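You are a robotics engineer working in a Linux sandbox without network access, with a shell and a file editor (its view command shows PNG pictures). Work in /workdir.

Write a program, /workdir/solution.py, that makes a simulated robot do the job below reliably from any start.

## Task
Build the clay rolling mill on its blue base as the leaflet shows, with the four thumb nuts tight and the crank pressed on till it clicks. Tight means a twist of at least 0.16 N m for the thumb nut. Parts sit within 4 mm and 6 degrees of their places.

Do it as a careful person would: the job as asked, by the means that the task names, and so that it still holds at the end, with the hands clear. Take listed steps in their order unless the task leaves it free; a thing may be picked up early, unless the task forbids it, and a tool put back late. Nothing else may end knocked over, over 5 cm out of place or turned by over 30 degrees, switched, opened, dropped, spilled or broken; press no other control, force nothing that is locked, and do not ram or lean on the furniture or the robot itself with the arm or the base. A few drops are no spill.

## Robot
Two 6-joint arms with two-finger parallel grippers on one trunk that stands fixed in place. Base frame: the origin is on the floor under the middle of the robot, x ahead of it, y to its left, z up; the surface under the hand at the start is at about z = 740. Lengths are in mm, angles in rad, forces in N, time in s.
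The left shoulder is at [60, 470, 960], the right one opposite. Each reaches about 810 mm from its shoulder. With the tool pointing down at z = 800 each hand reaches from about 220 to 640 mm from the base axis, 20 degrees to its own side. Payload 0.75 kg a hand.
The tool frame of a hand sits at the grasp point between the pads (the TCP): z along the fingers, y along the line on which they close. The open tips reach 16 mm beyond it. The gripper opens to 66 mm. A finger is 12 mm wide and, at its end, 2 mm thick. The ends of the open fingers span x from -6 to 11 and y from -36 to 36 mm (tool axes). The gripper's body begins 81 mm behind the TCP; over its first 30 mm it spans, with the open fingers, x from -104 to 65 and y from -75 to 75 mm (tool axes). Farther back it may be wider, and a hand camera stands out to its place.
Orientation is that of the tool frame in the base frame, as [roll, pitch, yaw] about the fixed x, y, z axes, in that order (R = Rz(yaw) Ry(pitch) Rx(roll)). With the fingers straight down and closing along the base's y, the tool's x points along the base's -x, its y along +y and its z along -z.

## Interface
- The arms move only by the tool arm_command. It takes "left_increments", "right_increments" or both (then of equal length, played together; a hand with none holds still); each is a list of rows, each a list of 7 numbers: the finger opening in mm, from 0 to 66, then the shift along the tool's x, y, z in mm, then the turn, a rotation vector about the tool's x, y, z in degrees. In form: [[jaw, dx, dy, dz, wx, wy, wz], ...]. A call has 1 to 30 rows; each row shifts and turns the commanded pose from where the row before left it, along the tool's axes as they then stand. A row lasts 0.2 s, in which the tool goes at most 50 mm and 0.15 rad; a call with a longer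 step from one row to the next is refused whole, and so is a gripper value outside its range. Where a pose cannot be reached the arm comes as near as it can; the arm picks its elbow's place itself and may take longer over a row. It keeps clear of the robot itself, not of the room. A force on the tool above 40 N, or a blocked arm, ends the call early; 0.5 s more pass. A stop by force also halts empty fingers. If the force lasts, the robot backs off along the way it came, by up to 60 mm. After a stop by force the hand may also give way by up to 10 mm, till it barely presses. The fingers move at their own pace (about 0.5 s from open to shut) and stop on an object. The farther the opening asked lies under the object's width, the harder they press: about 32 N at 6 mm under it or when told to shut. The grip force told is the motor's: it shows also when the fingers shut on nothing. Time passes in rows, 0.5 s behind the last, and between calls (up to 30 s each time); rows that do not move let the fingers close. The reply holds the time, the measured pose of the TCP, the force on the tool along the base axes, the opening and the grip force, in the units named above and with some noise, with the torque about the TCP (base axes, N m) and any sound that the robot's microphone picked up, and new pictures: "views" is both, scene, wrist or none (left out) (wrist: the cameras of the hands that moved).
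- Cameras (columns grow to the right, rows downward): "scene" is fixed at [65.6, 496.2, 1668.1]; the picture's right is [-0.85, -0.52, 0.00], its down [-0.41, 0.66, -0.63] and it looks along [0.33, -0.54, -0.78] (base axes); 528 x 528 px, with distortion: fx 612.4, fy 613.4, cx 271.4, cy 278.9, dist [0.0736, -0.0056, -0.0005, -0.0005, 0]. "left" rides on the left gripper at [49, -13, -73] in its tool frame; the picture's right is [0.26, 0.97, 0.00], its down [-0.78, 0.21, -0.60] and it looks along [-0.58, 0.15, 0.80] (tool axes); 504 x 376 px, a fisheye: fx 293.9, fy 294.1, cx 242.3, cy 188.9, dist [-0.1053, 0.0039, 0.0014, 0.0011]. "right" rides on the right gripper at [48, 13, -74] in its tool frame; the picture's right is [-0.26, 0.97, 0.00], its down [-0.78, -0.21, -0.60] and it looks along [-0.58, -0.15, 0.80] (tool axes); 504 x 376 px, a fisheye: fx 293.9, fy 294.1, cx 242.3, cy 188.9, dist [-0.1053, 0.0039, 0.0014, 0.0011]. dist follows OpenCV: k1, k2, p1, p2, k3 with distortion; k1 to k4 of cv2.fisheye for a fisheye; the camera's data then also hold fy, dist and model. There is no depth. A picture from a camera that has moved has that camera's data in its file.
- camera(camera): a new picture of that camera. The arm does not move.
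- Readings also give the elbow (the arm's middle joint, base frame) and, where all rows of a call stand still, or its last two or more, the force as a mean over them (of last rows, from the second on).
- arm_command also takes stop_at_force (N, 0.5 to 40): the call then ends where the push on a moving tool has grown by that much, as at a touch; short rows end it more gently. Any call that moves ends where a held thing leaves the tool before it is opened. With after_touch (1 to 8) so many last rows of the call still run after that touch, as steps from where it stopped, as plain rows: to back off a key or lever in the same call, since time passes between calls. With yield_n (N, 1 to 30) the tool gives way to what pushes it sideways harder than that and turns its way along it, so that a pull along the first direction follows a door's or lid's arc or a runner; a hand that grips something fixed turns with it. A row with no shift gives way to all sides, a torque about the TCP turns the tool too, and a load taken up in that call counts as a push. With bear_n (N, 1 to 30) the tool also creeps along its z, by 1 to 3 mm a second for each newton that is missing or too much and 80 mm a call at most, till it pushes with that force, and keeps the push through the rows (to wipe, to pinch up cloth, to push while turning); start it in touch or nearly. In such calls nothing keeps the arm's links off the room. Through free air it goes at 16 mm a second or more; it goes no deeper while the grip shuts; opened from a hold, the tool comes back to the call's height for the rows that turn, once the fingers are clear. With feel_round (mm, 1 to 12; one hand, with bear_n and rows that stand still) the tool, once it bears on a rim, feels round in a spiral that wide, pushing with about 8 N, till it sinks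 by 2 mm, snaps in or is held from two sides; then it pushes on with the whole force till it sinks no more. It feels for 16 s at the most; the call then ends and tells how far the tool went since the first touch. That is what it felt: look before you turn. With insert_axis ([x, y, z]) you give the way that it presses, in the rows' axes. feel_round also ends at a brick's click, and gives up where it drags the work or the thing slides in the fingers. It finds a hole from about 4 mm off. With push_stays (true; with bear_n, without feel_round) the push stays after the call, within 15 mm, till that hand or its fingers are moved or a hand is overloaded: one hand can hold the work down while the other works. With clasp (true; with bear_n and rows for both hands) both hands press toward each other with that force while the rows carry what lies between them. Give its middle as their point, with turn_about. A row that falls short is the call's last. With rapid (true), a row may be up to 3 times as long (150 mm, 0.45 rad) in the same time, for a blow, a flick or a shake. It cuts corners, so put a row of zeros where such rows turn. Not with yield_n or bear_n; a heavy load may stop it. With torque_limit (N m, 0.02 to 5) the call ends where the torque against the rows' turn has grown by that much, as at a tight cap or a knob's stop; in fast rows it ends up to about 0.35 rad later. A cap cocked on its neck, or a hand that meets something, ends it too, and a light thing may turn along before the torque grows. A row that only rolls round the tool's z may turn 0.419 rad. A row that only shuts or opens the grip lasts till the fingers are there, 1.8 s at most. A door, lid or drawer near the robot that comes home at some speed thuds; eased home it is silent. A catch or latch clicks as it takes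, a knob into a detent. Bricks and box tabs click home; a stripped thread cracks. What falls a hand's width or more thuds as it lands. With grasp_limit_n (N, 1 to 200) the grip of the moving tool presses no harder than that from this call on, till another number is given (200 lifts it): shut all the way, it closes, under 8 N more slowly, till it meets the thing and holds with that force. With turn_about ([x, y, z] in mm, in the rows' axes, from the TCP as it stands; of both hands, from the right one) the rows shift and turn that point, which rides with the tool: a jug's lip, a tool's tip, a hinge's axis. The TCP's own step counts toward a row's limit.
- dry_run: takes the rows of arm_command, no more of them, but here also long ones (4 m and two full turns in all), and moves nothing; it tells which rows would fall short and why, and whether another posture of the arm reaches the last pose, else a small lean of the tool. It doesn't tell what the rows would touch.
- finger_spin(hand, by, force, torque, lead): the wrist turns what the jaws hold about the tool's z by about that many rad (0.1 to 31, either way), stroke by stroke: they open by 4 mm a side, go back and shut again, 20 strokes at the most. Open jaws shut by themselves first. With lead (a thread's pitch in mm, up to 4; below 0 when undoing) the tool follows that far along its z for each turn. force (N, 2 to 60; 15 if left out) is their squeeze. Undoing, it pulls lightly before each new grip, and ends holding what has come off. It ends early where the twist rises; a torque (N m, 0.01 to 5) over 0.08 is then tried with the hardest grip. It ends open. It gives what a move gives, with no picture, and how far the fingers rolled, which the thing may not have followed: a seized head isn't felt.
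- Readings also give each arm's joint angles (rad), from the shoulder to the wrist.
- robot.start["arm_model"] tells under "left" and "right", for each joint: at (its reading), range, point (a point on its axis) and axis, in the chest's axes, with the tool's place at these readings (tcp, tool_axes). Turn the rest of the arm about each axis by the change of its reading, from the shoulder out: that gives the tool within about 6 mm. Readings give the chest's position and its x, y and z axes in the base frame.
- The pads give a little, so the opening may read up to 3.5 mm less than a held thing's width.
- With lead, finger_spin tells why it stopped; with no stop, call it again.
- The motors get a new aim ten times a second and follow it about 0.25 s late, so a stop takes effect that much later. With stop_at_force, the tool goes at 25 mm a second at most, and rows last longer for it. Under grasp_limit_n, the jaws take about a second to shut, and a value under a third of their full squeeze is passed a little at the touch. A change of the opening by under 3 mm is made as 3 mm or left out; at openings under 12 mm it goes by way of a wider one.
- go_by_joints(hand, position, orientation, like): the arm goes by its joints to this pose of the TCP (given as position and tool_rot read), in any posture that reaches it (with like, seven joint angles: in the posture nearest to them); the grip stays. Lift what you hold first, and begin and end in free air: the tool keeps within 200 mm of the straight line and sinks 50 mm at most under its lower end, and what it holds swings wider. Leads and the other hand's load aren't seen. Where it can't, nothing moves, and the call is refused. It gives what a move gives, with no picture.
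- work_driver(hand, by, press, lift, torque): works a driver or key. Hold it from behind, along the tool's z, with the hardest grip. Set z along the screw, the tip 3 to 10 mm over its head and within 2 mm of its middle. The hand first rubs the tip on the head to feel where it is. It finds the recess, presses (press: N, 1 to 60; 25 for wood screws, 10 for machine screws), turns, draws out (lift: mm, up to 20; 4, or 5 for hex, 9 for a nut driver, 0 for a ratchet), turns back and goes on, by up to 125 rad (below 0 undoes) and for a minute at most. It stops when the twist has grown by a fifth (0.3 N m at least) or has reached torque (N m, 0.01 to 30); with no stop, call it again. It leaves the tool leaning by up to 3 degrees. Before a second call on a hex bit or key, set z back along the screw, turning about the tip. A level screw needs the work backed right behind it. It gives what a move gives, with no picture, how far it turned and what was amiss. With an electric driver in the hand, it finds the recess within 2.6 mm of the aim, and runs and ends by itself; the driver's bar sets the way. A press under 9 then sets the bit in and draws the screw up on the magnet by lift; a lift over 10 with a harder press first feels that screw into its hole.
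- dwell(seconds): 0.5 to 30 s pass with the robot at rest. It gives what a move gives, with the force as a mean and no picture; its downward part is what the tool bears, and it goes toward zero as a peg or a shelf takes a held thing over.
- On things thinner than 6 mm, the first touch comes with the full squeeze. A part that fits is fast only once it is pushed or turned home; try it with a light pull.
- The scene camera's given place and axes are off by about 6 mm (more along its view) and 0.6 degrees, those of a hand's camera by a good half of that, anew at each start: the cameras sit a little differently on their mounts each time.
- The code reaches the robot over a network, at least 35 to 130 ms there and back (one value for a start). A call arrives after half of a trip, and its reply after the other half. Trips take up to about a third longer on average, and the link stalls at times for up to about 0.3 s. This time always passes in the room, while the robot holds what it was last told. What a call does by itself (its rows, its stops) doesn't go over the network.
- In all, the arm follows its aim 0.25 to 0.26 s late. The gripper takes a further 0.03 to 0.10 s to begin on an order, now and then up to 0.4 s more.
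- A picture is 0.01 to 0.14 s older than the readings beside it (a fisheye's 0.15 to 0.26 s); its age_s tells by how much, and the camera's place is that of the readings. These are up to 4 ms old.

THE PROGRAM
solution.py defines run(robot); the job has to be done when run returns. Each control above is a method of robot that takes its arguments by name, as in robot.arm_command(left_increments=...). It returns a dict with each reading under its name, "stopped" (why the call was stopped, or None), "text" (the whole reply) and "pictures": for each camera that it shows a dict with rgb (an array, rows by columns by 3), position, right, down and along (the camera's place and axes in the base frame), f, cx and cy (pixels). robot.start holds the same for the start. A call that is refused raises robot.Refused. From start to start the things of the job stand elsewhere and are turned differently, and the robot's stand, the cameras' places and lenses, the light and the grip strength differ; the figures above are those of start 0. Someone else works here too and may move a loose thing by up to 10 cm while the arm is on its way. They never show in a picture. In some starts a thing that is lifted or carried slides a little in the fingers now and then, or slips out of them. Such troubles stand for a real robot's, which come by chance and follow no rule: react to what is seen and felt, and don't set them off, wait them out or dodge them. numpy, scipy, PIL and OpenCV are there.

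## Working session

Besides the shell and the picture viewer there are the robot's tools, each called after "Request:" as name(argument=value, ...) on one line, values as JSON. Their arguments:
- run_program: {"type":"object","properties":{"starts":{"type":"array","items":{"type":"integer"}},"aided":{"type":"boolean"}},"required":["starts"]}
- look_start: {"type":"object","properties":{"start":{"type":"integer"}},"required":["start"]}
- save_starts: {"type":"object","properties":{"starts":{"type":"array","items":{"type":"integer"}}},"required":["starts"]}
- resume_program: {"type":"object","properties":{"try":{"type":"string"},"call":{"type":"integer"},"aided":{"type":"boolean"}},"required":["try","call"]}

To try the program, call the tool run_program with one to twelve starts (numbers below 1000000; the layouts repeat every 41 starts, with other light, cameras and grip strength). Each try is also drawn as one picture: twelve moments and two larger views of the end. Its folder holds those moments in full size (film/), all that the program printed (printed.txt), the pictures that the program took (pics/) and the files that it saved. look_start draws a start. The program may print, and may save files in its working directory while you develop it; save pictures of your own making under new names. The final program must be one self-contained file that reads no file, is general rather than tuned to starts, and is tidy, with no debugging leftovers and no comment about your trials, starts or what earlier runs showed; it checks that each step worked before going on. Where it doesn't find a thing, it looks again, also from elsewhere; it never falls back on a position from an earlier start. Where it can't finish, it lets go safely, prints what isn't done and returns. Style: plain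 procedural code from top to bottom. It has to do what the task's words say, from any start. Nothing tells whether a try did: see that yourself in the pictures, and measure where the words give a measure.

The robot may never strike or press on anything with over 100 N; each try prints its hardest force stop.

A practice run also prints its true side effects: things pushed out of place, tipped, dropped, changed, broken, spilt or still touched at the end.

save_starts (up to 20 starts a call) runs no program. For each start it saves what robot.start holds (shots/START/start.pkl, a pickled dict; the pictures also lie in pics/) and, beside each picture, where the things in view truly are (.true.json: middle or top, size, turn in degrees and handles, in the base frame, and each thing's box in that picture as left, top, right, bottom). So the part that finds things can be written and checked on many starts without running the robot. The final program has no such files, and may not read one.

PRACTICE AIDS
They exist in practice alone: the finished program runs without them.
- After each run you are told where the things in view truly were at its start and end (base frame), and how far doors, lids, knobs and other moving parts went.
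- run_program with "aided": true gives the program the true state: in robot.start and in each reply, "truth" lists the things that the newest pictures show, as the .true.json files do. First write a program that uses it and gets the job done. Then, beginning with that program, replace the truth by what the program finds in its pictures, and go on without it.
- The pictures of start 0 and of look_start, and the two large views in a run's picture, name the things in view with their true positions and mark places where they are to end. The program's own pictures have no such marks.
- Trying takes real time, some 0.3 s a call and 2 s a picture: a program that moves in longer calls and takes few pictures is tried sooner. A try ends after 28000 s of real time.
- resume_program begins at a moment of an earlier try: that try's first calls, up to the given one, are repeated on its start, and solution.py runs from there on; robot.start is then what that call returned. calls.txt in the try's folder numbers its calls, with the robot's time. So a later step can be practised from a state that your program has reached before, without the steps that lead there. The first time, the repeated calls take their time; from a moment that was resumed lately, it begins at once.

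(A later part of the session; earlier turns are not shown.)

View /workdir/pics/m.png

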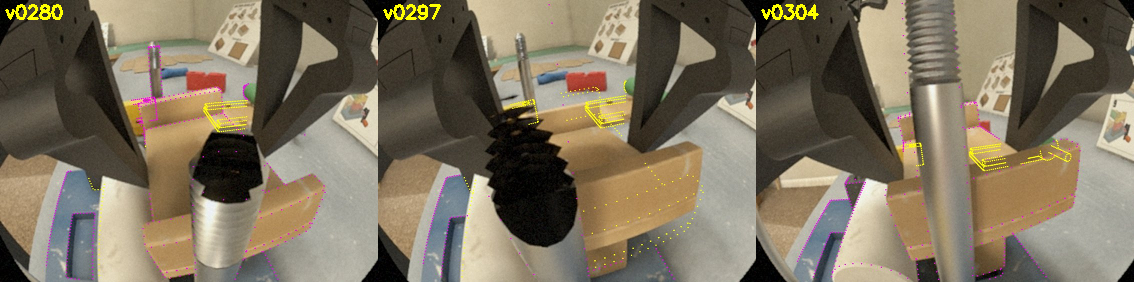

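```bash
cd /workdir; wc -l dev/src/*.py; cat dev/src/a_geom.py dev/src/b_kin.py dev/src/c_move.py
```

```text
    92 dev/src/a_geom.py
    83 dev/src/b_kin.py
   180 dev/src/c_move.py
   129 dev/src/d_kit.py
   619 dev/src/e_see.py
   105 dev/src/ef_fallen.py
   339 dev/src/f_plan.py
   165 dev/src/g_order.py
   245 dev/src/h_hands.py
   390 dev/src/i_task.py
  2347 total
"""Builds the clay rolling mill from its kit, in the order of the leaflet."""
from itertools import product
from types import SimpleNamespace as Record

import cv2
import numpy as np
from scipy.spatial.transform import Rotation

TABLE = 740.0
DEG = np.pi / 180
X, Y, Z = np.eye(3)
DOWN = np.diag([-1.0, 1.0, -1.0])


class Trouble(Exception):
    """A step did not work."""


class Lost(Trouble):
    """A thing is nowhere to be seen, so that it is of no use to try again."""


# ---------------------------------------------------------------- geometry

def norm(v):
    return float(np.linalg.norm(v))


def unit(v):
    return np.asarray(v, float) / (norm(v) + 1e-12)


def turn(v):
    return cv2.Rodrigues(np.array(v, float))[0]


def turn_vector(R):
    return cv2.Rodrigues(np.array(R, float))[0].ravel()


def frame(R=np.eye(3), p=(0, 0, 0)):
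    T = np.eye(4)
    T[:3, :3], T[:3, 3] = R, p
    return T


def shift(p):
    return frame(p=p)


def spin(v, about=(0, 0, 0)):
    R = turn(v)
    return frame(R, about - R @ about)


def inverse(T):
    return frame(T[:3, :3].T, -T[:3, :3].T @ T[:3, 3])


def apply(T, P):
    return np.asarray(P, float) @ T[:3, :3].T + T[:3, 3]


def from_step(v):
    return frame(turn(v[3:]), v[:3])


def to_step(T):
    """Shift and turn vector of a frame; exact also for very small turns."""
    R = T[:3, :3]
    w = np.array([R[2, 1] - R[1, 2], R[0, 2] - R[2, 0], R[1, 0] - R[0, 1]]) / 2
    return np.r_[T[:3, 3], w if np.trace(R) > 2.9999 else turn_vector(R)]


def apart(A, B):
    """Distance in mm and angle in degrees between two frames."""
    step = to_step(inverse(A) @ B)
    return norm(step[:3]), norm(step[3:]) / DEG


def between(A, B, share):
    return A @ from_step(share * to_step(inverse(A) @ B))


def heading(T):
    return np.arctan2(T[1, 0], T[0, 0])


def pointing(p, yaw=0.0, lean=0.0, roll=0.0):
    """Tool frame at p whose fingers lean from straight down toward the bearing yaw."""
    return frame(turn(Z * yaw * DEG) @ turn(-Y * lean * DEG) @ DOWN @ turn(Z * roll * DEG), p)


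# ---------------------------------------------------------------- arm kinematics

JOINT_LOW = np.array([-2.9, -1.55, 0.12, -3.03, 0.08, -3.03])
JOINT_HIGH = np.array([2.9, 1.412, 2.8, 3.03, 2.18, 3.03])
# Spread of an arm's own errors: joint zeros, sag under weight, stand, tool, link lengths, and a passing rest.
ARM_SPREAD = np.r_[np.array([1.5, 1.4, 1.5, 3.5, 1.8, 2.8, 0.5, 0.7, 2, 2]) * DEG, [4] * 3, [0.7 * DEG] * 2,
                   [2.5] * 3, [0.7 * DEG] * 2, [2] * 2, [0.5] * 3, [0.15 * DEG] * 3]


def make_arm(start, name):
    model = start["arm_model"][name]
    shoulder, elbow, wrist = (np.array(model["point"][j]) for j in (1, 3, 5))
    arm = Record(name=name, kind=None, grey=np.full(3, 130.0), knows_grey=False, knows_base=False, slopes=None,
                 side=1 if name == "left" else -1, jaw=66.0, held=None, way=np.zeros(6), lead=np.zeros(6),
                 shoulder=shoulder + start["chest position"], errors=np.zeros(len(ARM_SPREAD)),
                 links=np.array([norm(elbow - shoulder), norm(wrist - elbow), norm(model["tcp"] - wrist)]))
    take_readings(arm, start)
    arm.command = arm.sent = arm.faded_at = arm.read
    return arm


def take_readings(arm, reply):
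    roll, pitch, yaw = reply[arm.name + "_tool_rot"]
    arm.read = frame(turn(Z * yaw) @ turn(Y * pitch) @ turn(X * roll), reply[arm.name + "_position"])
    arm.joints = joints_of(arm, arm.read)
    arm.gap = reply[arm.name + "_finger_gap"]


def reach(arm, T):
    """Distance from the shoulder to the wrist."""
    return norm(T[:3, 3] - arm.links[2] * T[:3, 2] - arm.shoulder)


def joints_of(arm, T):
    upper, lower, hand = arm.links
    w = T[:3, 3] - hand * T[:3, 2] - arm.shoulder
    bend = np.arccos(np.clip((w @ w - upper ** 2 - lower ** 2) / (2 * upper * lower), -1, 1))
    tilt = np.arctan2(np.hypot(w[0], w[1]), w[2]) - np.arctan2(lower * np.sin(bend), upper + lower * np.cos(bend))
    waist = np.arctan2(w[1], w[0])
    R = (turn(Z * waist) @ turn(Y * (tilt + bend))).T @ T[:3, :3]
    return np.array([waist, tilt, bend, np.arctan2(R[1, 2], R[0, 2]), np.arccos(np.clip(R[2, 2], -1, 1)),
                     np.arctan2(R[2, 1], -R[2, 0])])


def chain(q, links):
    """Joint axes, points on them, and the tool frame, all from the shoulder."""
    R, p, axes, points = np.eye(3), np.zeros(3), [], []
    for axis, angle, length in zip((Z, Y, Y, Z, Y, Z), q, (0, links[0], links[1], 0, 0, links[2])):
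        axes.append(R @ axis)
        points.append(p)
        R = R @ turn(axis * angle)
        p = p + R[:, 2] * length
    return np.array(axes), np.array(points), frame(R, p)


def pose_of(arm, q):
    """The tool's pose as the motors reckon it."""
    return shift(arm.shoulder) @ chain(q, arm.links)[2]


def true_pose(arm, q=None, errors=None):
    """The tool's pose with the errors that the pictures have shown so far."""
    q = arm.joints if q is None else q
    e = arm.errors if errors is None else errors
    axes, points, T = chain(q, arm.links)
    masses = np.array([points[2] / 2, (points[2] + points[4]) / 2, T[:3, 3] - 110 * T[:3, 2]])
    angles = q + e[:6]
    for k, (j, first) in enumerate(((1, 0), (2, 1), (3, 2), (4, 2))):
        lever = np.array([0.008, 0.007, 0.009])[first:] @ (masses[first:] - points[j])
        angles[j] += e[6 + k] * (lever[0] * axes[j, 1] - lever[1] * axes[j, 0])
    T = chain(angles, arm.links + np.r_[e[20:22], 0])[2]
    return frame(turn([e[13], e[14], 0]), arm.shoulder + e[10:13]) @ T @ from_step(np.r_[e[15:20], 0] + e[22:])


def joints_for(arm, T):
    """The joint readings at which the tool truly stands at T."""
    goal = T
    for _ in range(5):
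        q = joints_of(arm, goal)
        goal = pose_of(arm, q) @ inverse(true_pose(arm, q)) @ T
    return joints_of(arm, goal)


# ---------------------------------------------------------------- moving the soft arms

# Friction lets a joint trail its aim by PLAY; weight pulls it off by about DROOP.
PLAY = np.array([0.14, 1.3, 0.3, 0.22, 0.25, 0.22]) * DEG
DROOP = np.array([0, -0.55, 0.2, 0, -0.15, 0]) * DEG
STIFFNESS = np.array([2850, 4100, 5000, 1260, 3300, 200]) / DEG  # N mm per rad


def rows_for(arm, aims):
    rows = []
    for q in aims:
        T = pose_of(arm, np.clip(q, JOINT_LOW, JOINT_HIGH))
        step = to_step(inverse(arm.command) @ T)
        pieces = int(max(norm(step[:3]) / 48, norm(step[3:]) / 0.145)) + 1
        for k in range(pieces):
            part = between(arm.command, T, 1 / (pieces - k))
            step = to_step(inverse(arm.command) @ part)
            rows.append([float(v) for v in np.r_[arm.jaw, step[:3], step[3:] / DEG]])
            arm.command = part
    return rows


def note_reply(job, reply):
    for arm in job.arms:
        take_readings(arm, reply)
    job.reply = reply
    job.clicked |= any(sound in str(reply.get("heard")) for sound in ("snap", "click"))


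def near_width(arm, width):
    return -4.5 < arm.gap - width < 2.5


def fell_short(job, arm):
    """Whether the last call left the tool at another place than the one asked, as that was out of reach."""
    return any(arm.name + " hand out of reach" in line and "by 0.0 mm" not in line for line in job.reply["text"].splitlines())


def send(job, moves, **options):
    """Sends rows for one arm or both. Tells whether they ran to their end."""
    try:
        note_reply(job, job.robot.arm_command(**{arm.name + "_increments": rows for arm, rows in moves}, **options))
    except job.robot.Refused as refusal:
        for arm, _ in moves:
            arm.command = arm.sent
        raise Trouble(f"a move was refused: {refusal}")
    for arm, _ in moves:
        if job.reply["stopped"] or fell_short(job, arm):
            arm.command, arm.way = arm.read, np.zeros(6)
        arm.sent = arm.command
        if arm.held is not None and arm.jaw == 0 and arm.gap < arm.width - 4.5:
            thing, job.fallen = arm.held, arm.held.kind
            forget(job, thing)
            arm.held = None
            raise Trouble(f"the {thing.kind.name} slipped out of the fingers")
    return not job.reply["stopped"] and not any(fell_short(job, arm) for arm, _ in moves)


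def play(job, moves, **options):
    """Plays joint aims for one arm or both. Tells whether they ran to their end."""
    moves = [(arm, rows_for(arm, aims)) for arm, aims in moves]
    count = max(len(rows) for _, rows in moves)
    for arm, rows in moves:
        rows += [[arm.jaw, 0, 0, 0, 0, 0, 0]] * (count - len(rows))
    return all(send(job, [(arm, rows[k:k + 30]) for arm, rows in moves], **options) for k in range(0, count, 30))


def aims_along(arm, path):
    """Aims that lead each joint by its friction, so that the arm itself keeps to the path."""
    aims, last = [], arm.joints
    for q in path:
        arm.way = np.where(np.abs(q - last) > 0.02 * DEG, np.sign(q - last), arm.way)
        aims.append(q + DROOP + arm.lead + PLAY * arm.way)
        last = q
    return aims


def paced(arm, path, pace):
    """Takes points from a joint path, pace mm apart, with a soft start and end."""
    path = np.array([arm.joints, *path])
    poses = [pose_of(arm, q) for q in path]
    steps = [apart(a, b) for a, b in zip(poses, poses[1:])]
    way = np.r_[0, np.cumsum([max(mm / pace, degrees / min(7.5, pace / 3), 1e-6) for mm, degrees in steps])]
    count = int(way[-1]) + (3 if way[-1] > 1.5 else 1)
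    speed = np.minimum(np.minimum(np.arange(count), np.arange(count)[::-1]) * 0.35 + 0.35, 1)
    marks = np.cumsum(speed) / speed.sum() * way[-1]
    return np.array([np.interp(marks, way, path[:, j]) for j in range(6)]).T


def joints_along(arm, poses):
    """Joint readings for these poses. A wrist joint that would pass its end stays there."""
    return list(np.clip(np.unwrap([joints_for(arm, T) for T in poses], axis=0), JOINT_LOW, JOINT_HIGH))


def straight(arm, A, B):
    count = int(max(apart(A, B)[0] / 12, apart(A, B)[1] / 4)) + 1
    return joints_along(arm, [between(A, B, k / count) for k in range(count + 1)])[1:]


def follow(job, arm, path, pace=35.0, free=True, **options):
    """Moves along a joint path. In free air, what the joints fall short by is added to their later aims."""
    ended = play(job, [(arm, aims_along(arm, paced(arm, path, pace)))], **options)
    if ended and free:
        arm.lead = np.clip(arm.lead + 0.6 * np.clip(path[-1] - arm.joints, -0.8 * DEG, 0.8 * DEG), -DEG, DEG)
    return ended


def glide(job, arm, T, pace=15.0, **options):
    """Moves the tool on a straight line to its true pose T."""
    return follow(job, arm, straight(arm, true_pose(arm), T), pace, **options)


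def rest(job, arm, **options):
    return play(job, [(arm, [joints_of(arm, arm.command)])], **options)


def ease(job, arm):
    """Takes the strain off the joints where they stand, so that they do not creep on."""
    if arm.way.any():
        arm.way = np.zeros(6)
        play(job, [(arm, [arm.joints + DROOP + arm.lead])])


def grip(job, arm, opening, **options):
    arm.jaw = float(np.clip(opening, 0, 66))
    rest(job, arm, **options)


def roll(job, arm, to, step=0.4, **options):
    """Turns the last joint alone, to this angle. Tells whether it got there."""
    angle = to - joints_of(arm, arm.command)[5]
    count = int(abs(angle) / step) + 1
    arm.command = arm.command @ spin(Z * angle)
    return send(job, [(arm, [[arm.jaw, 0, 0, 0, 0, 0, float(angle / count / DEG)]] * count)], **options)


def correction(arm, T, point, slack):
    """The joint step that best brings the tool to T, judged at a point of the tool."""
    now = true_pose(arm)
    axes, points, _ = chain(arm.joints, arm.links)
    at = apply(now, point)
    J = np.c_[np.cross(axes, at - arm.shoulder - points), axes].T
    miss = np.r_[apply(T, point) - at, turn_vector(T[:3, :3] @ now[:3, :3].T)]
    weight = 1 / np.r_[slack, [0.5 * DEG] * 3]
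    A = J * weight[:, None]
    ease = np.array([2, 0.2, 0.4, 0.15, 0.15, 0.5]) * DEG
    return np.linalg.solve(A.T @ A + np.diag(ease ** -2), A.T @ (weight * miss)), miss


def nudge(job, arm, step, stuck=0):
    """Moves the joints by a small step. One that turns round, or that is stuck, has its friction to overcome first."""
    step = step * min(1, 6 * DEG / (np.abs(step).max() + 1e-9))
    active = np.abs(step) > np.array([0.03, 0.12, 0.07, 0.12, 0.12, 0.15]) * DEG
    way = np.where(active, np.sign(step), arm.way)
    friction = PLAY * np.where(way != arm.way, np.abs(way - arm.way) * [0.5, 0.85, 0.5, 0.5, 0.5, 0.5],
                               stuck * np.array([0, 0.2, 0, 0, 0, 0]))
    arm.way = way
    return play(job, [(arm, [joints_of(arm, arm.command) + active * (0.9 * step + way * friction)])])


def settle(job, arm, T, within=0.6, point=(0, 0, 0), slack=(0.4, 0.4, 1.0), tries=8):
    """Corrects the aim from the readings till the tool stands at T in free air. Tells by how much it is still off."""
    stuck = 0
    for left in range(tries, -1, -1):
        step, miss = correction(arm, T, point, slack)
        near = norm(miss[:3] / slack) * min(slack) < within and norm(miss[3:]) < (0.5 + 0.5 * within) * DEG
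        before = arm.joints
        if near or left == 0 or not nudge(job, arm, step, stuck):
            return norm(miss[:3])
        stuck = np.sign(step) * (arm.joints - before) < 0.1 * DEG


def push(job, arm, T, point, force):
    """Aims beyond T, for each joint by as much as it gives way when that point of the tool bears this force."""
    q = joints_for(arm, T)
    axes, points, tool = chain(q, arm.links)
    give = np.cross(axes, apply(tool, point) - points) @ force / STIFFNESS
    arm.way = np.sign(give)
    return play(job, [(arm, [q + DROOP + arm.lead + give + PLAY * arm.way * [1, 0, 0, 1, 1, 1]] * 2)])
```

```bash
cd /workdir; cat dev/src/d_kit.py; cat dev/tail.py; cat dev/mk.sh
```

```text
# ---------------------------------------------------------------- the kit's shapes

def box(x, y, z, colour=None):
    low, high = np.array([x, y, z], float).T
    return Record(form="box", a=low, b=high, colour=colour)


def rod(a, b, r, colour=None):
    return Record(form="rod", a=np.array(a, float), b=np.array(b, float), r=r, colour=colour)


def across(n):
    u = unit(np.cross(n, X if abs(n[0]) < 0.8 else Y))
    return u, np.cross(n, u)


def line(a, b, gap=3.0):
    """Points on an edge, each with the edge's direction."""
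    a, b = np.array(a, float), np.array(b, float)
    count = max(2, round(norm(b - a) / gap))
    return np.c_[a + (np.arange(count)[:, None] + 0.5) / count * (b - a), np.tile(unit(b - a), (count, 1))]


def ring(centre, n, r, gap=3.0):
    u, v = across(n)
    angle = np.linspace(0, 2 * np.pi, max(12, int(6.3 * r / gap)), endpoint=False)[:, None]
    return np.c_[centre + r * (np.cos(angle) * u + np.sin(angle) * v), np.cos(angle) * v - np.sin(angle) * u]


def edges_of(solid):
    if solid.form == "rod":
        return np.vstack([ring(end, unit(solid.b - solid.a), solid.r) for end in (solid.a, solid.b)])
    corners = [np.where(high, solid.b, solid.a) for high in product((0, 1), repeat=3)]
    return np.vstack([line(corners[k], corners[k | bit]) for k in range(8) for bit in (1, 2, 4) if not k & bit])


def skin_of(solid, gap=5.0):
    """Points on the faces of a solid."""
    if solid.form == "rod":
        n = unit(solid.b - solid.a)
        rings = [ring(c, n, solid.r, gap) for c in line(solid.a, solid.b, gap)[:, :3]]
        rings += [ring(c, n, 0.7 * solid.r, gap) for c in (solid.a, solid.b)]
        return np.vstack(rings)[:, :3]
    marks = [line(X * a, X * b, gap)[:, 0] for a, b in zip(solid.a, solid.b)]
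    return np.array([p for k in range(3) for p in product(*marks[:k], (solid.a[k], solid.b[k]), *marks[k + 1:])])


def distance(solids, P):
    """Distance of each point from the nearest of the solids; below zero inside."""
    nearest = np.full(len(P), 1e3)
    for s in solids:
        if s.form == "box":
            out = np.maximum(s.a - P, P - s.b)
        else:
            n, Q = unit(s.b - s.a), P - (s.a + s.b) / 2
            out = np.c_[np.abs(Q @ n) - norm(s.b - s.a) / 2, np.linalg.norm(Q - np.outer(Q @ n, n), axis=1) - s.r]
        nearest = np.minimum(nearest, np.linalg.norm(np.maximum(out, 0), axis=1) + np.minimum(out.max(1), 0))
    return nearest


def make_kind(name, count, solids, marks=(), lies=0.0, period=np.pi):
    """marks: edges of holes; lies: height of its origin when at rest; period: turn after which it looks alike."""
    kind = Record(name=name, count=count, solids=solids, lies=lies, period=period, twin=None)
    kind.rims = [edges_of(s)[:, :3] for s in solids]
    kind.edges = np.vstack([edges_of(s) for s in solids] + list(marks))
    skins = [skin_of(s) for s in solids]
    kind.skin = np.vstack(skins)
    kind.paint = np.concatenate([[s.colour or ""] * len(p) for s, p in zip(solids, skins)])
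    kind.cloud = np.vstack(kind.rims + skins)
    kind.middle = (kind.cloud.min(0) + kind.cloud.max(0)) / 2
    kind.radius = np.linalg.norm(kind.cloud - kind.middle, axis=1).max()
    kind.colour = solids[0].colour
    return kind


PLATE, STUD_TOP, STUD_X, STUD_Y, POCKET_X = 16.0, 126.0, 27.0, 66.2, 45.0
PAIR = (-1, 1)


def make_block(name, height, colour, groove=None):
    """groove: the height of the groove for a roller's journal, if only the top or the bottom has one."""
    holes = [ring(np.array([s * STUD_X, 0, height]), Z, 4.8, 2) for s in PAIR]
    kind = make_kind(name, 2, [box((-39, 39), (-10, 10), (0.9, height), colour)], holes)
    if groove is not None:
        inward = np.sign(height / 2 - groove)
        strips = [([(y, groove) for y in (-4, 0, 4)], -inward * Z)]
        strips += [([(s * 10, groove + inward * z) for z in (1.5, 2.2, 3)], s * Y) for s in PAIR]
        kind.strips = [(np.array([(x, y, z) for y, z in rows for x in range(-8, 9)]), n) for rows, n in strips]
        kind.twin = spin(X * np.pi, Z * height / 2)
    return kind


def make_roller(name, journal, colour):
    solids = [rod((0, -54.5, 0), (0, 54.5, 0), 16, colour), rod((0, 0.6 - journal, 0), (0, 77.4, 0), 4.9)]
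    return make_kind(name, 1, solids, lies=22.0, period=np.pi if journal == 78 else 2 * np.pi)


POCKET = [(-10.6, -30.7), (10.6, -30.7), (10.6, 30.7), (-10.6, 30.7)]
BASE = make_kind("base", 1, [box((-75, 75), (-90, 90), (3, PLATE), "blue")] + [
    rod((s * STUD_X, t * STUD_Y, PLATE), (s * STUD_X, t * STUD_Y, STUD_TOP - 3), 3.8) for s in PAIR for t in PAIR], [
    line((s * POCKET_X + a[0], a[1], PLATE), (s * POCKET_X + b[0], b[1], PLATE))
    for s in PAIR for a, b in zip(POCKET, POCKET[1:] + POCKET)])
BEARING = make_block("bearing block", 30, "black", groove=30)
SPACER = make_block("spacer", 37, "red")
CAP = make_block("cap", 30, "yellow", groove=0)
IDLER = make_roller("idle roller", 78, "white")
DRIVER = make_roller("drive roller", 98, "green")
DRIVER.twin = spin(Z * np.pi)
LONG_END = Record(edges=np.zeros((0, 6)), solids=[rod(Y * -83, Y * -96, 4.8)])
BOARD = make_kind("feed board", 2, [
    box((-26, 26), (-52, 52), (49, 54), "wood"), box((-9.5, 9.5), (-29.5, 29.5), (0, 49), "wood"),
    box((-26, 26), (-52, -44.3), (54, 70), "wood"), box((-26, 26), (44.3, 52), (54, 70), "wood")])
NUT = make_kind("thumb nut", 4, [rod(Z * 6.5, Z * 17.8, 12.5, "yellow"), rod(Z * 0.9, Z * 6.5, 8.3, "yellow")],
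                [ring(Z * 17.8, Z, 4, 2)], period=0.1)
CRANK = make_kind("crank", 1, [
    rod((45.5, -24.5, 0), (45.5, -52.5, 0), 10.2, "orange"), rod((0, -0.4, 0), (0, -16, 0), 10.8, "black"),
    box((-9.5, 55), (-23.6, -16.3), (-9.3, 9.3), "black")], [ring(np.zeros(3), Y, 5.5, 2)], lies=11.0, period=2 * np.pi)
KINDS = [BASE, BOARD, DRIVER, IDLER, SPACER, CAP, CRANK, BEARING, NUT]
# The wooden rest is placed from the rollers that lie on it.
REST = make_kind("roller rest", 1, [box((-57, 57), (-36, 36), (0, 6), "wood"),
                                    *(box((-55, 55), y, (6, 12), "wood") for y in ((-36, -25), (25, 36)))])

# One finger, from its pad outward, as two convex pieces.
FINGER = [np.array([(9.5, -0.5, 17.5), (-2, -0.5, 17.5), (9.5, 2.5, 17.5), (-28, 6, -56), (-28, 24, -56),
                    (19, 0, -38), (20.5, 26, -38)]),
          np.array([(x, y, z) for y in (3.5, 25.5) for x, z in (
              (19, -36), (24.5, -39.5), (27, -46), (26.5, -53), (23, -75), (-28, -75), (-28, -55))])]



# ================================================================ DEV ONLY
import pickle, sys, time, os, traceback, functools
np.set_printoptions(suppress=True, linewidth=200, precision=1)
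DEV = Record(calls=0, job=None, depth=0, t0=time.time(), clock=0, truth=[])
ALLKINDS = {k.name: k for k in KINDS + [REST]}
NAMES = {'rolling mill base': BASE, 'bearing block': BEARING, 'spacer block': SPACER, 'cap block': CAP, 'idle roller': IDLER, 'drive roller': DRIVER, 'feed board': BOARD, 'thumb nut': NUT, 'hand crank': CRANK, 'roller rest': REST}
def say(*a):
    print(f'[{DEV.calls:4d}]' + '  ' * DEV.depth, *a, file=DEV.out, flush=True)
class Spy:
    def __init__(s, robot): s.r = robot; s.start = robot.start; s.Refused = robot.Refused
    def __getattr__(s, n):
        f = getattr(s.r, n)
        def g(**kw):
            DEV.calls += 1
            r = f(**kw); DEV.clock = r.get('clock', DEV.clock)
            if r.get('truth'): DEV.truth = r['truth']['things'] if isinstance(r['truth'], dict) else r['truth']
            extra = [l for l in r['text'].split('\n') if l.strip() and not l.startswith(('clock', 'left_', 'right_', 'chest', 'It is shown', 'picture', 'Picture'))]
            if (r.get('stopped') and 'torque grew' not in r['stopped']) or n != 'arm_command' or 'heard' in r['text']: say('!!', n, 'stopped:', str(r.get('stopped'))[:90], '|', ' / '.join(l for l in extra if not l.startswith(('stopped', 'left joints', 'right joints')))[:300])
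            DEV.trace.append((DEV.calls, n, {k: v for k, v in kw.items() if 'incr' not in k}, dict({k: v for k, v in r.items() if k not in ('pictures', 'truth')}, cmd=[(a.command, a.way.copy()) for a in DEV.job.arms] if DEV.job else None, rows={k: len(v) for k, v in kw.items() if 'incr' in k})))
            return r
        return g
class Pk(pickle.Pickler):
    def persistent_id(s, o):
        if isinstance(o, Spy): return 'robot'
        if isinstance(o, Record) and ALLKINDS.get(getattr(o, 'name', None)) is o: return o.name
class Up(pickle.Unpickler):
    def persistent_load(s, i): return DEV.robot if i == 'robot' else ALLKINDS[i]
def slim(job):
    j = Record(**vars(job)); j.reply = {k: v for k, v in job.reply.items() if k != 'pictures'}; return j
def checkpoint(job, label):
    with open(f'ck_{DEV.calls}.pkl', 'wb') as f: Pk(f).dump(slim(job))
    say('CHECKPOINT', label, f'clock {DEV.clock:.0f} real {time.time()-DEV.t0:.0f}')
def brief(v):
    if isinstance(v, Record):
        if hasattr(v, 'joints'): return v.name
        if hasattr(v, 'carrier'): return f'{v.kind.name}#{v.number}@{spot(v).round()}' + (f'up{place_of(v)[2,:3].round(1)}v{v.votes:.1f}' if v.strayed or place_of(v)[2,2] < .9 else '')
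        if hasattr(v, 'entry'): return f'seat:{v.kind.name}{v.pose[:3,3]}'
        if hasattr(v, 'hold'): return f'way({v.arm.name} c{v.cost:.1f} lean{v.hold.lean} at{v.hold.tool[:3,3]} jaw{v.jaw})'
        if hasattr(v, 'take'): return f'move({brief(v.thing)} c{v.cost:.1f} to {v.goal[:3,3].round()})'
        return ''
    if isinstance(v, np.ndarray): return str(v[:3, 3] if v.shape == (4, 4) else v if v.size < 8 else '')
    if isinstance(v, list): return '[' + ' '.join(map(brief, v[:3])) + ']'
    return f'{v:.1f}' if isinstance(v, float) else str(v)
def traced(name, ck=False, after=None, quiet=False):
    f = globals().get(name)
    if f is None: return
    def g(job, *a, **kw):
        DEV.job = job
        if ck and hasattr(job, 'reply') and not (name == 'fill_seat' and a[0].part is not None): checkpoint(job, name)
        if not quiet: say(name, *map(brief, a))
        DEV.depth += 1
        try: r = f(job, *a, **kw)
        except Trouble as t:
            if not hasattr(t, 'said'): say('TROUBLE', t); t.said = 1
            raise
        finally: DEV.depth -= 1
        if after: after(r, job, *a, **kw)
        elif r is not None and r is not True and r is not False: say(name, '->', brief(r))
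        return r
    globals()[name] = g
def overlay(job, view, arm, sc=1.5):
    im = cv2.resize((255 * (view.lens['rgb'][:, :, ::-1] / 255.) ** .75).astype(np.uint8), None, fx=sc, fy=sc, interpolation=cv2.INTER_CUBIC)
    cam = inverse(true_pose(arm) @ arm.mount); sc_ = [(t, cam @ place_of(t)) for t in job.things]
    for t, C in sc_:
        if C[2, 3] < -50 or norm(C[:3, 3]) > 420: continue
        e = outline(t.kind, inverse(C)[:3, 3]); e = e[in_sight(view, t.kind, C, e[:, :3], [(o.kind, inverse(D)) for o, D in sc_ if o is not t and norm(D[:3, 3] - C[:3, 3]) < 200])]
        if len(e):
            for q in project(view.lens, apply(C, e[:, :3])): cv2.circle(im, tuple(np.round(((q + .5) * sc - .5) * 4).astype(int)), 3, (255, 0, 255) if t.seen_at == job.looks else (0, 255, 255), -1, cv2.LINE_AA, 2)
    return im[::-1, ::-1]
def after_look(view, job, arm):
    cv2.imwrite(f'v{DEV.calls:04d}.jpg', overlay(job, view, arm), [1, 85])
    near = [(t, r) for t, r in view.fits if r.range < 230 or t is job.base]
    say('look', arm.name[0], f'gap{arm.gap:.1f}', ' '.join(f'{t.kind.name[:3]}{t.number}:{r.share:.1f}/{r.support:.1f}/s{r.surprise:.1f}' for t, r in near), *([f'HELD {"" if just_seen(job, arm.held) else "UNSEEN"}', to_step(arm.held.pose)[:3]] if arm.held else []))
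def after_settle(r, job, arm, T, within=0.6, point=(0, 0, 0), *a, **kw):
    m = correction(arm, T, point, (1, 1, 1))[1]; say('settle', m[:3], m[3:] / DEG, 'F', np.array(job.reply[arm.name + '_contact_force']))
def after_lower(r, job, arm, T, *a, **kw):
    m = correction(arm, T, (0, 0, 0), (1, 1, 1))[1]; say('feed', T[:3, 3], 'miss', m[:3], m[3:] / DEG, 'F', np.array(job.reply[arm.name + '_contact_force']))
def after_grip(r, job, arm, *a, **kw): say('grip', arm.name[0], a[0], 'gap', arm.gap, 'force', job.reply[arm.name + '_finger_force'])
_study = study
def study(job, arm, picture):
    if job.base is not None:
        with open(f's{DEV.calls:04d}.pkl', 'wb') as f: Pk(f).dump((slim(job), arm.name, picture, DEV.truth))
    return _study(job, arm, picture)
_refit = refit
def refit(job, view, arm, thing, *a, **kw):
    p, n = thing.pose, len(view.fits); r = _refit(job, view, arm, thing, *a, **kw)
    if len(view.fits) > n: say('refit', thing.kind.name, to_step(inverse(p) @ thing.pose) / [1, 1, 1, DEG, DEG, DEG], f'{view.fits[-1][1].support:.2f}')
    return r
_find_fallen, _try_guess = find_fallen, try_guess
def find_fallen(job, kind, p, shots):
    with open(f'f{DEV.calls:04d}.pkl', 'wb') as f: Pk(f).dump((slim(job), kind, p, [(a.name, {k: v for k, v in r.items() if k != 'pictures'}, v.lens, v.camera, v.colours[kind.colour], np.packbits(v.free)) for a, r, v in shots]))
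    DEV.merits = []; n = job.count; _find_fallen(job, kind, p, shots); t = job.things[-1]
    say('FALLEN', kind.name, p.round(), brief(t) if t.number >= n else None, sorted(DEV.merits)[::-1][:4])
def try_guess(job, kind, T, propped, shots, keep=False):
    m = _try_guess(job, kind, T, propped, shots, keep)
    if not keep: DEV.merits.append((round(float(m), 1), int(T[2, 2] * 10), int(propped)))
    return m
_forget = forget
def forget(job, thing):
    if job.base is not None and thing.seen and not thing.doubtful: say('FORGET', brief(thing))
    _forget(job, thing)
def dev_wrap():
    for n in ('bring_base_near', 'move_part', 'draw_base', 'fill_seat', 'fit_part', 'tighten', 'press_crank'): traced(n, True)
    traced('roll', after=lambda r, job, arm, *a, **kw: say('roll', r, round(arm.joints[5] / DEG, 1), 'tz', job.reply[arm.name + '_torque'][2]), quiet=True)
    for n in ('take', 'set_down', 'clear_hands', 'examine', 'lower_part', 'return_to_seat'): traced(n)
    def after_fit(r, job, arm, seat):
        t = seat.part; say('SEATED', seat.kind.name, 'seen', just_seen(job, t), to_step(inverse(seat.goal) @ t.pose) / [1, 1, 1, DEG, DEG, DEG])
    traced('fit_part', after=after_fit, quiet=True)
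    traced('look', after=after_look, quiet=True); traced('settle', after=after_settle, quiet=True); traced('feed', after=after_lower, quiet=True); traced('grip', after=after_grip, quiet=True)
_run, _begin, _survey = run, begin, survey
def run(robot):
    global begin, survey
    DEV.out = open('out.txt', 'w'); DEV.robot = Spy(robot); DEV.trace = []; dev_wrap()
    try:
        if RESUME:
            job = Up(open(f'/workdir/runs/{RESUME[0]}/ck_{RESUME[1]}.pkl', 'rb')).load(); DEV.calls = RESUME[1]
            for k, v in dict(route=None, last_place={}, clicked=False, fallen=None).items(): vars(job).setdefault(k, v)
            if 'left_position' in robot.start: note_reply(job, robot.start)
            for s_, n_ in zip(job.seats, make_seats()):
                for k in ('pose', 'entry', 'out'): setattr(s_, k, getattr(n_, k))
            for a_ in job.arms: vars(a_).setdefault('lead', np.zeros(6)); vars(a_).setdefault('sent', a_.command)
            for t_ in job.things:
                for k, v in dict(strayed=False, doubtful=False, shown=0.0, votes=vars(t_).get('long_end', 0.0)).items(): vars(t_).setdefault(k, v)
            for s_ in job.seats: vars(s_).setdefault('done', s_.part is not None); vars(s_).setdefault('doubtful', False)
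            DEV.job = job
            begin, survey = (lambda r: job), (lambda j: True)
            if 'experiment' in globals(): return experiment(job)
        elif 'experiment' in globals():
            job = begin(DEV.robot); DEV.job = job; survey(job); return experiment(job)
        _run(DEV.robot)
    except Exception:
        say(traceback.format_exc()); print('CRASH', traceback.format_exc()[-600:])
    finally:
        say('END', f'clock {DEV.clock:.0f} real {time.time()-DEV.t0:.0f}'); pickle.dump(DEV.trace, open('trace.pkl', 'wb'))
#!/bin/bash
# mk.sh [try call [experiment.py]]
cd /workdir/dev; cat src/[a-y]*.py tail.py > ../solution.py
if [ -n "$1" ] && [ "$1" != "-" ]; then echo "RESUME=('$1',$2)" >> ../solution.py; else echo "RESUME=None" >> ../solution.py; fi
if [ -n "$3" ]; then cat $3 >> ../solution.py; fi
python3 -m py_compile ../solution.py
```

```bash
cd /workdir; cat dev/src/h_hands.py
```

```text
# ---------------------------------------------------------------- looking, taking and setting down

# Where the left hand looks from at first: place, bearing and lean. The right hand does the same, mirrored.
SURVEY = [((300, 70, 965), -15, 0), ((390, 120, 965), -50, 5), ((400, 210, 960), 0, -10), ((270, 220, 945), 10, -10),
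          ((260, 420, 945), 0, -10), ((420, 420, 950), 0, -10), ((520, 320, 960), -25, -10), ((450, 150, 965), -100, 10),
          ((330, 120, 930), 40, 10)]
PARKED = ((230, 400, 1000), 0, 0)


def sided(arm, p, yaw, lean):
    return pointing(np.multiply(p, (1, arm.side, 1)), arm.side * yaw, lean)


def swing(job, arm, T):
    """Moves by the joints to a pose high over the table."""
    follow(job, arm, np.linspace(arm.joints, joints_of(arm, T), 8)[1:])


def look(job, arm):
    """Takes a picture with a hand's camera and learns from it. A base that has been missed is sought all around."""
    rest(job, arm, views="wrist")
    view = study(job, arm, job.reply["pictures"][arm.name])
    if job.base.missed > 1:
        guesses = [shift((x, y, 0)) @ upright(job.base) @ spin(Z * a * DEG)
                   for x, y, a in product(range(-105, 106, 35), range(-105, 106, 35), (0, -16, 16)) if np.hypot(x, y) < 125]
        refit(job, view, arm, job.base, guesses, (12, 12, 0), (0, 0, 6))
    map_table(job, arm, view)
    return view


def park(job, arm):
    if apart(arm.read, sided(arm, *PARKED))[0] > 60:
        travel(job, arm, sided(arm, *PARKED), alone=False)


def travel(job, arm, T, alone=True):
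    """Brings the tool to T over the top of everything, with the other hand out of the way."""
    for other in job.arms:
        if alone and other is not arm:
            park(job, other)
    for _ in range(3):
        if follow(job, arm, path_to(job, arm, T), 35 if arm.held is None else 25):
            return
    raise Trouble(f"the {arm.name} arm is held up")


def survey(job):
    """Looks over the whole table with both hands' cameras. Each further survey does so from a little higher up."""
    replies, higher = [], shift(Z * 0.4 * min(job.looks, 100))
    swing(job, job.arms[1], sided(job.arms[1], *PARKED))
    for arm in job.arms:
        for pose in SURVEY:
            swing(job, arm, higher @ sided(arm, *pose))
            rest(job, arm, views="wrist")
            replies.append((arm, job.reply))
        arm.mount = find_mount(arm, [reply["pictures"][arm.name] for _, reply in replies[-len(SURVEY):]])
        swing(job, arm, sided(arm, *PARKED))
    study_all(job, replies)
    note_reply(job, job.reply)
    if not of_kind(job, BASE):
        raise Trouble("the base is not in sight")
    job.base = of_kind(job, BASE)[0]
    if abs(heading(job.base.pose)) > np.pi / 2:
        put_on_table(job, job.base, job.base.pose @ spin(Z * np.pi), 2, 1)
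    rollers = of_kind(job, IDLER)[:1] + of_kind(job, DRIVER)[:1]
    if len(rollers) == 2:
        middle = np.mean([spot(t) for t in rollers], 0)
        add_thing(job, REST, frame(upright(rollers[0])[:3, :3], [*middle[:2], TABLE]), 0, 0)
    find_bounds(job)
    return True


def just_seen(job, thing):
    return known(job, thing) and thing.seen_at == job.looks


def views_of(job, p, heights=(945,)):
    """Poses from which a hand's camera shows a place and what lies around it, the lowest and easiest first."""
    views, cloud = [], obstacles(job)
    for arm, yaw in product(job.arms, range(-180, 180, 60)):
        for z in heights:
            T = within_reach(arm, pointing((*(p[:2] - 25 * turn(Z * yaw * DEG)[:2, 0]), z), yaw, -5))
            T = T if reach(arm, T) < FULL_REACH - 20 else shift(-20 * unit((p - arm.shoulder) * [1, 1, 0])) @ T
            cost = strain(arm, T) + norm(T[:2, 3] - p[:2]) / 15 + abs(yaw) / 60
            if cost < 20 and T[0, 3] > 200 and clearance(job, T, 66, cloud) > 20:
                views.append((cost + z / 20, arm, T))
                break
    return [view[1:] for view in sorted(views, key=lambda v: v[0])]


def look_from(job, arm, T):
    arm.jaw = 66.0
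    travel(job, arm, T)
    return look(job, arm)


def examine(job, kind, p):
    """Looks from three sides, close by, at a place where a thing has turned up, may have fallen or gave trouble."""
    lowest = TABLE + min(2 * kind.radius, 110) + 30
    shots = []
    for arm, T in views_of(job, p, np.arange(lowest, 980, 25))[:3]:
        view = look_from(job, arm, T)
        shots.append((arm, job.reply, view))
    if len(shots) > 1:
        find_fallen(job, kind, p, shots)


def look_for(job, kind, found, widely):
    """Looks around where a thing of this kind was last, then widely over the table, till found() holds."""
    views = views_of(job, job.last_place[kind.name])[:3] if kind.name in job.last_place and not found() else []
    views += [(arm, shift(Z * up) @ sided(arm, p, yaw + aside, lean))
              for up, aside in ((0, 0), (-35, 40)) for arm in job.arms for p, yaw, lean in SURVEY if widely]
    examined, patches = [], []
    while True:
        for p in [middle_of(t) for t in of_kind(job, kind) if t.doubtful] + ([] if found() else patches):
            if len(examined) < 6 and all(norm(p - q) > 35 for q in examined):
                examined.append(p)
                examine(job, kind, p)
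        for thing in of_kind(job, kind):
            thing.doubtful = False
        if found() or not views:
            return found()
        view = look_from(job, *views.pop(0))
        patches = [] if kind is BASE else stray_places(job, view, kind)


def search(job, kind, found):
    if not look_for(job, kind, found, widely=True):
        raise Lost(f"no {kind.name} is in sight")


def find_base(job):
    job.last_place[BASE.name] = spot(job.base)
    search(job, BASE, lambda: job.base.missed < 2)


def need_mill(job):
    """Makes sure that the last picture showed the base and the parts on it where they are expected, unless they were hidden."""
    mill = [t for t in job.things if job.base is t or job.base is t.carrier]
    if max(t.shown for t in mill) > 0.25 and sum(t.shown * (just_seen(job, t) - 0.12) for t in mill) < 0:
        job.base.missed += 2
        raise Trouble("the base is not where it was")


def on_mill(job, thing):
    return (np.abs(apply(inverse(place_of(job.base)), spot(thing))[:2]) < BASE.solids[0].b[:2]).all()


def take(job, thing, way):
    """Takes a thing from where it lies."""
    arm, planned, name = way.arm, place_of(thing), thing.kind.name
    arm.jaw, thing.doubtful = way.jaw, not on_mill(job, thing)
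    for back in (65, 25):
        T = backed(place_of(thing) @ way.tool, back)
        if back > 25:
            travel(job, arm, T)
        else:
            glide(job, arm, T)
        look(job, arm)
        if not just_seen(job, thing) or max(apart(planned, place_of(thing)) / np.array([8, 60])) > 1:
            raise Trouble(f"the {name} is not where it was")
    T = place_of(thing) @ way.tool
    settle(job, arm, backed(T, 25), 1.2, tries=4)
    glide(job, arm, shift(Z) @ T, 8)
    if settle(job, arm, T, 1.0, slack=(0.5, 0.5, 0.6), tries=6) > 4.5:
        glide(job, arm, backed(T, 65))
        raise Trouble(f"the fingers do not get round the {name}")
    off = to_step(inverse(true_pose(arm)) @ T) * [1, 0, 1, 0, 1, 0]
    grip(job, arm, 0)
    if not near_width(arm, way.hold.width):
        grip(job, arm, way.jaw)
        glide(job, arm, backed(T, 65))
        raise Trouble(f"the fingers missed the {name}")
    thing.lay, thing.doubtful = thing.lay if on_mill(job, thing) else place_of(thing), False
    thing.carrier, thing.pose, arm.held, arm.width = arm, from_step(off) @ way.held, thing, way.hold.width
    loosen_in_hand(job, arm, 1.5, 2, afresh=True)
    glide(job, arm, within_reach(arm, shift(Z * 22) @ T), 8)
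    check_hand(job, arm)


def loosen_in_hand(job, arm, mm, degrees, afresh=False):
    """A held thing is centred by the pads, but may slide along them and swivel between them."""
    loosen(job, arm.held, (mm, 0.25 * afresh, mm), (0.6 * afresh, degrees, 0.8 * afresh), afresh, true_pose(arm))


def check_hand(job, arm):
    """Takes a look, and finds anew how the thing sits in the fingers."""
    loosen_in_hand(job, arm, 0.4, 0.7)
    view = look(job, arm)
    slips = [shift((x, 0, z)) @ spin(Y * a * DEG, 12 * Z) for x, z, a in product((0, -6, 6), (0, -6, 6), (0, -12, 12))]
    refit(job, view, arm, arm.held, [S @ arm.held.pose for S in slips], (2.5, 0.2, 2.5), (0.5, 5, 0.5), true_pose(arm))


def let_go(job, arm, opening, back=45):
    """Opens the fingers without a jerk and draws them back."""
    thing, T = arm.held, true_pose(arm)
    grip(job, arm, opening)
    arm.held = None
    put_on_table(job, thing, T @ thing.pose, 2, 2)
    glide(job, arm, backed(true_pose(arm), back), 10)


def feed(job, arm, T, pace=6.0, extra=0.0, out=Z):
    """Feeds the tool against the direction `out` to T, or `extra` farther if it can. Tells how far it falls short."""
    glide(job, arm, shift(-out * extra) @ T, pace, free=False)
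    for _ in range(2):
        short = out @ (true_pose(arm) - T)[:3, 3]
        if short > 1:
            nudge(job, arm, correction(arm, shift(out * max(0, short - 5)) @ T, np.zeros(3), (0.5, 0.5, 0.5))[0])
    return out @ (true_pose(arm) - T)[:3, 3]


def set_down(job, arm, goal):
    """Stands the held thing on the table. Any place but the one it came from has to be still free."""
    thing, anew = arm.held, goal is not arm.held.lay
    goals = [(T, extra + abs(a) / 4) for a in (0, 12, -12)
             for T, extra in alike_goals(thing.kind, spin(Z * a * DEG, goal[:3, 3]) @ goal)]
    way = way_to_put(job, arm, goals, inverse(thing.pose), arm.width + 6, obstacles(job), grace=2.5)
    goal = way.goal if way.cost < np.inf else goal
    travel(job, arm, within_reach(arm, shift(Z * 20) @ goal @ inverse(thing.pose)))
    check_hand(job, arm)
    if anew and distance(thing.kind.solids, apply(inverse(goal), obstacles(job))).min() < 2:
        raise Trouble(f"there is no room for the {thing.kind.name}")
    T = goal @ inverse(thing.pose)
    settle(job, arm, shift(Z * 12) @ T, 2, tries=3)
    if feed(job, arm, T, extra=1.5) > 6 and anew:
        raise Trouble(f"the {thing.kind.name} does not come down on the table")
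    let_go(job, arm, arm.width + 10)
    put_on_table(job, thing, frame(goal[:3, :3], [*spot(thing)[:2], goal[2, 3]]), 2, 3)
    look(job, arm)


def move_part(job, way):
    way.thing.moves += 1
    take(job, way.thing, way.take)
    set_down(job, way.take.arm, way.goal)


def empty_hands(job):
    """Puts back whatever a hand still holds."""
    for arm in job.arms:
        if arm.held is not None:
            set_down(job, arm, arm.held.lay)
```

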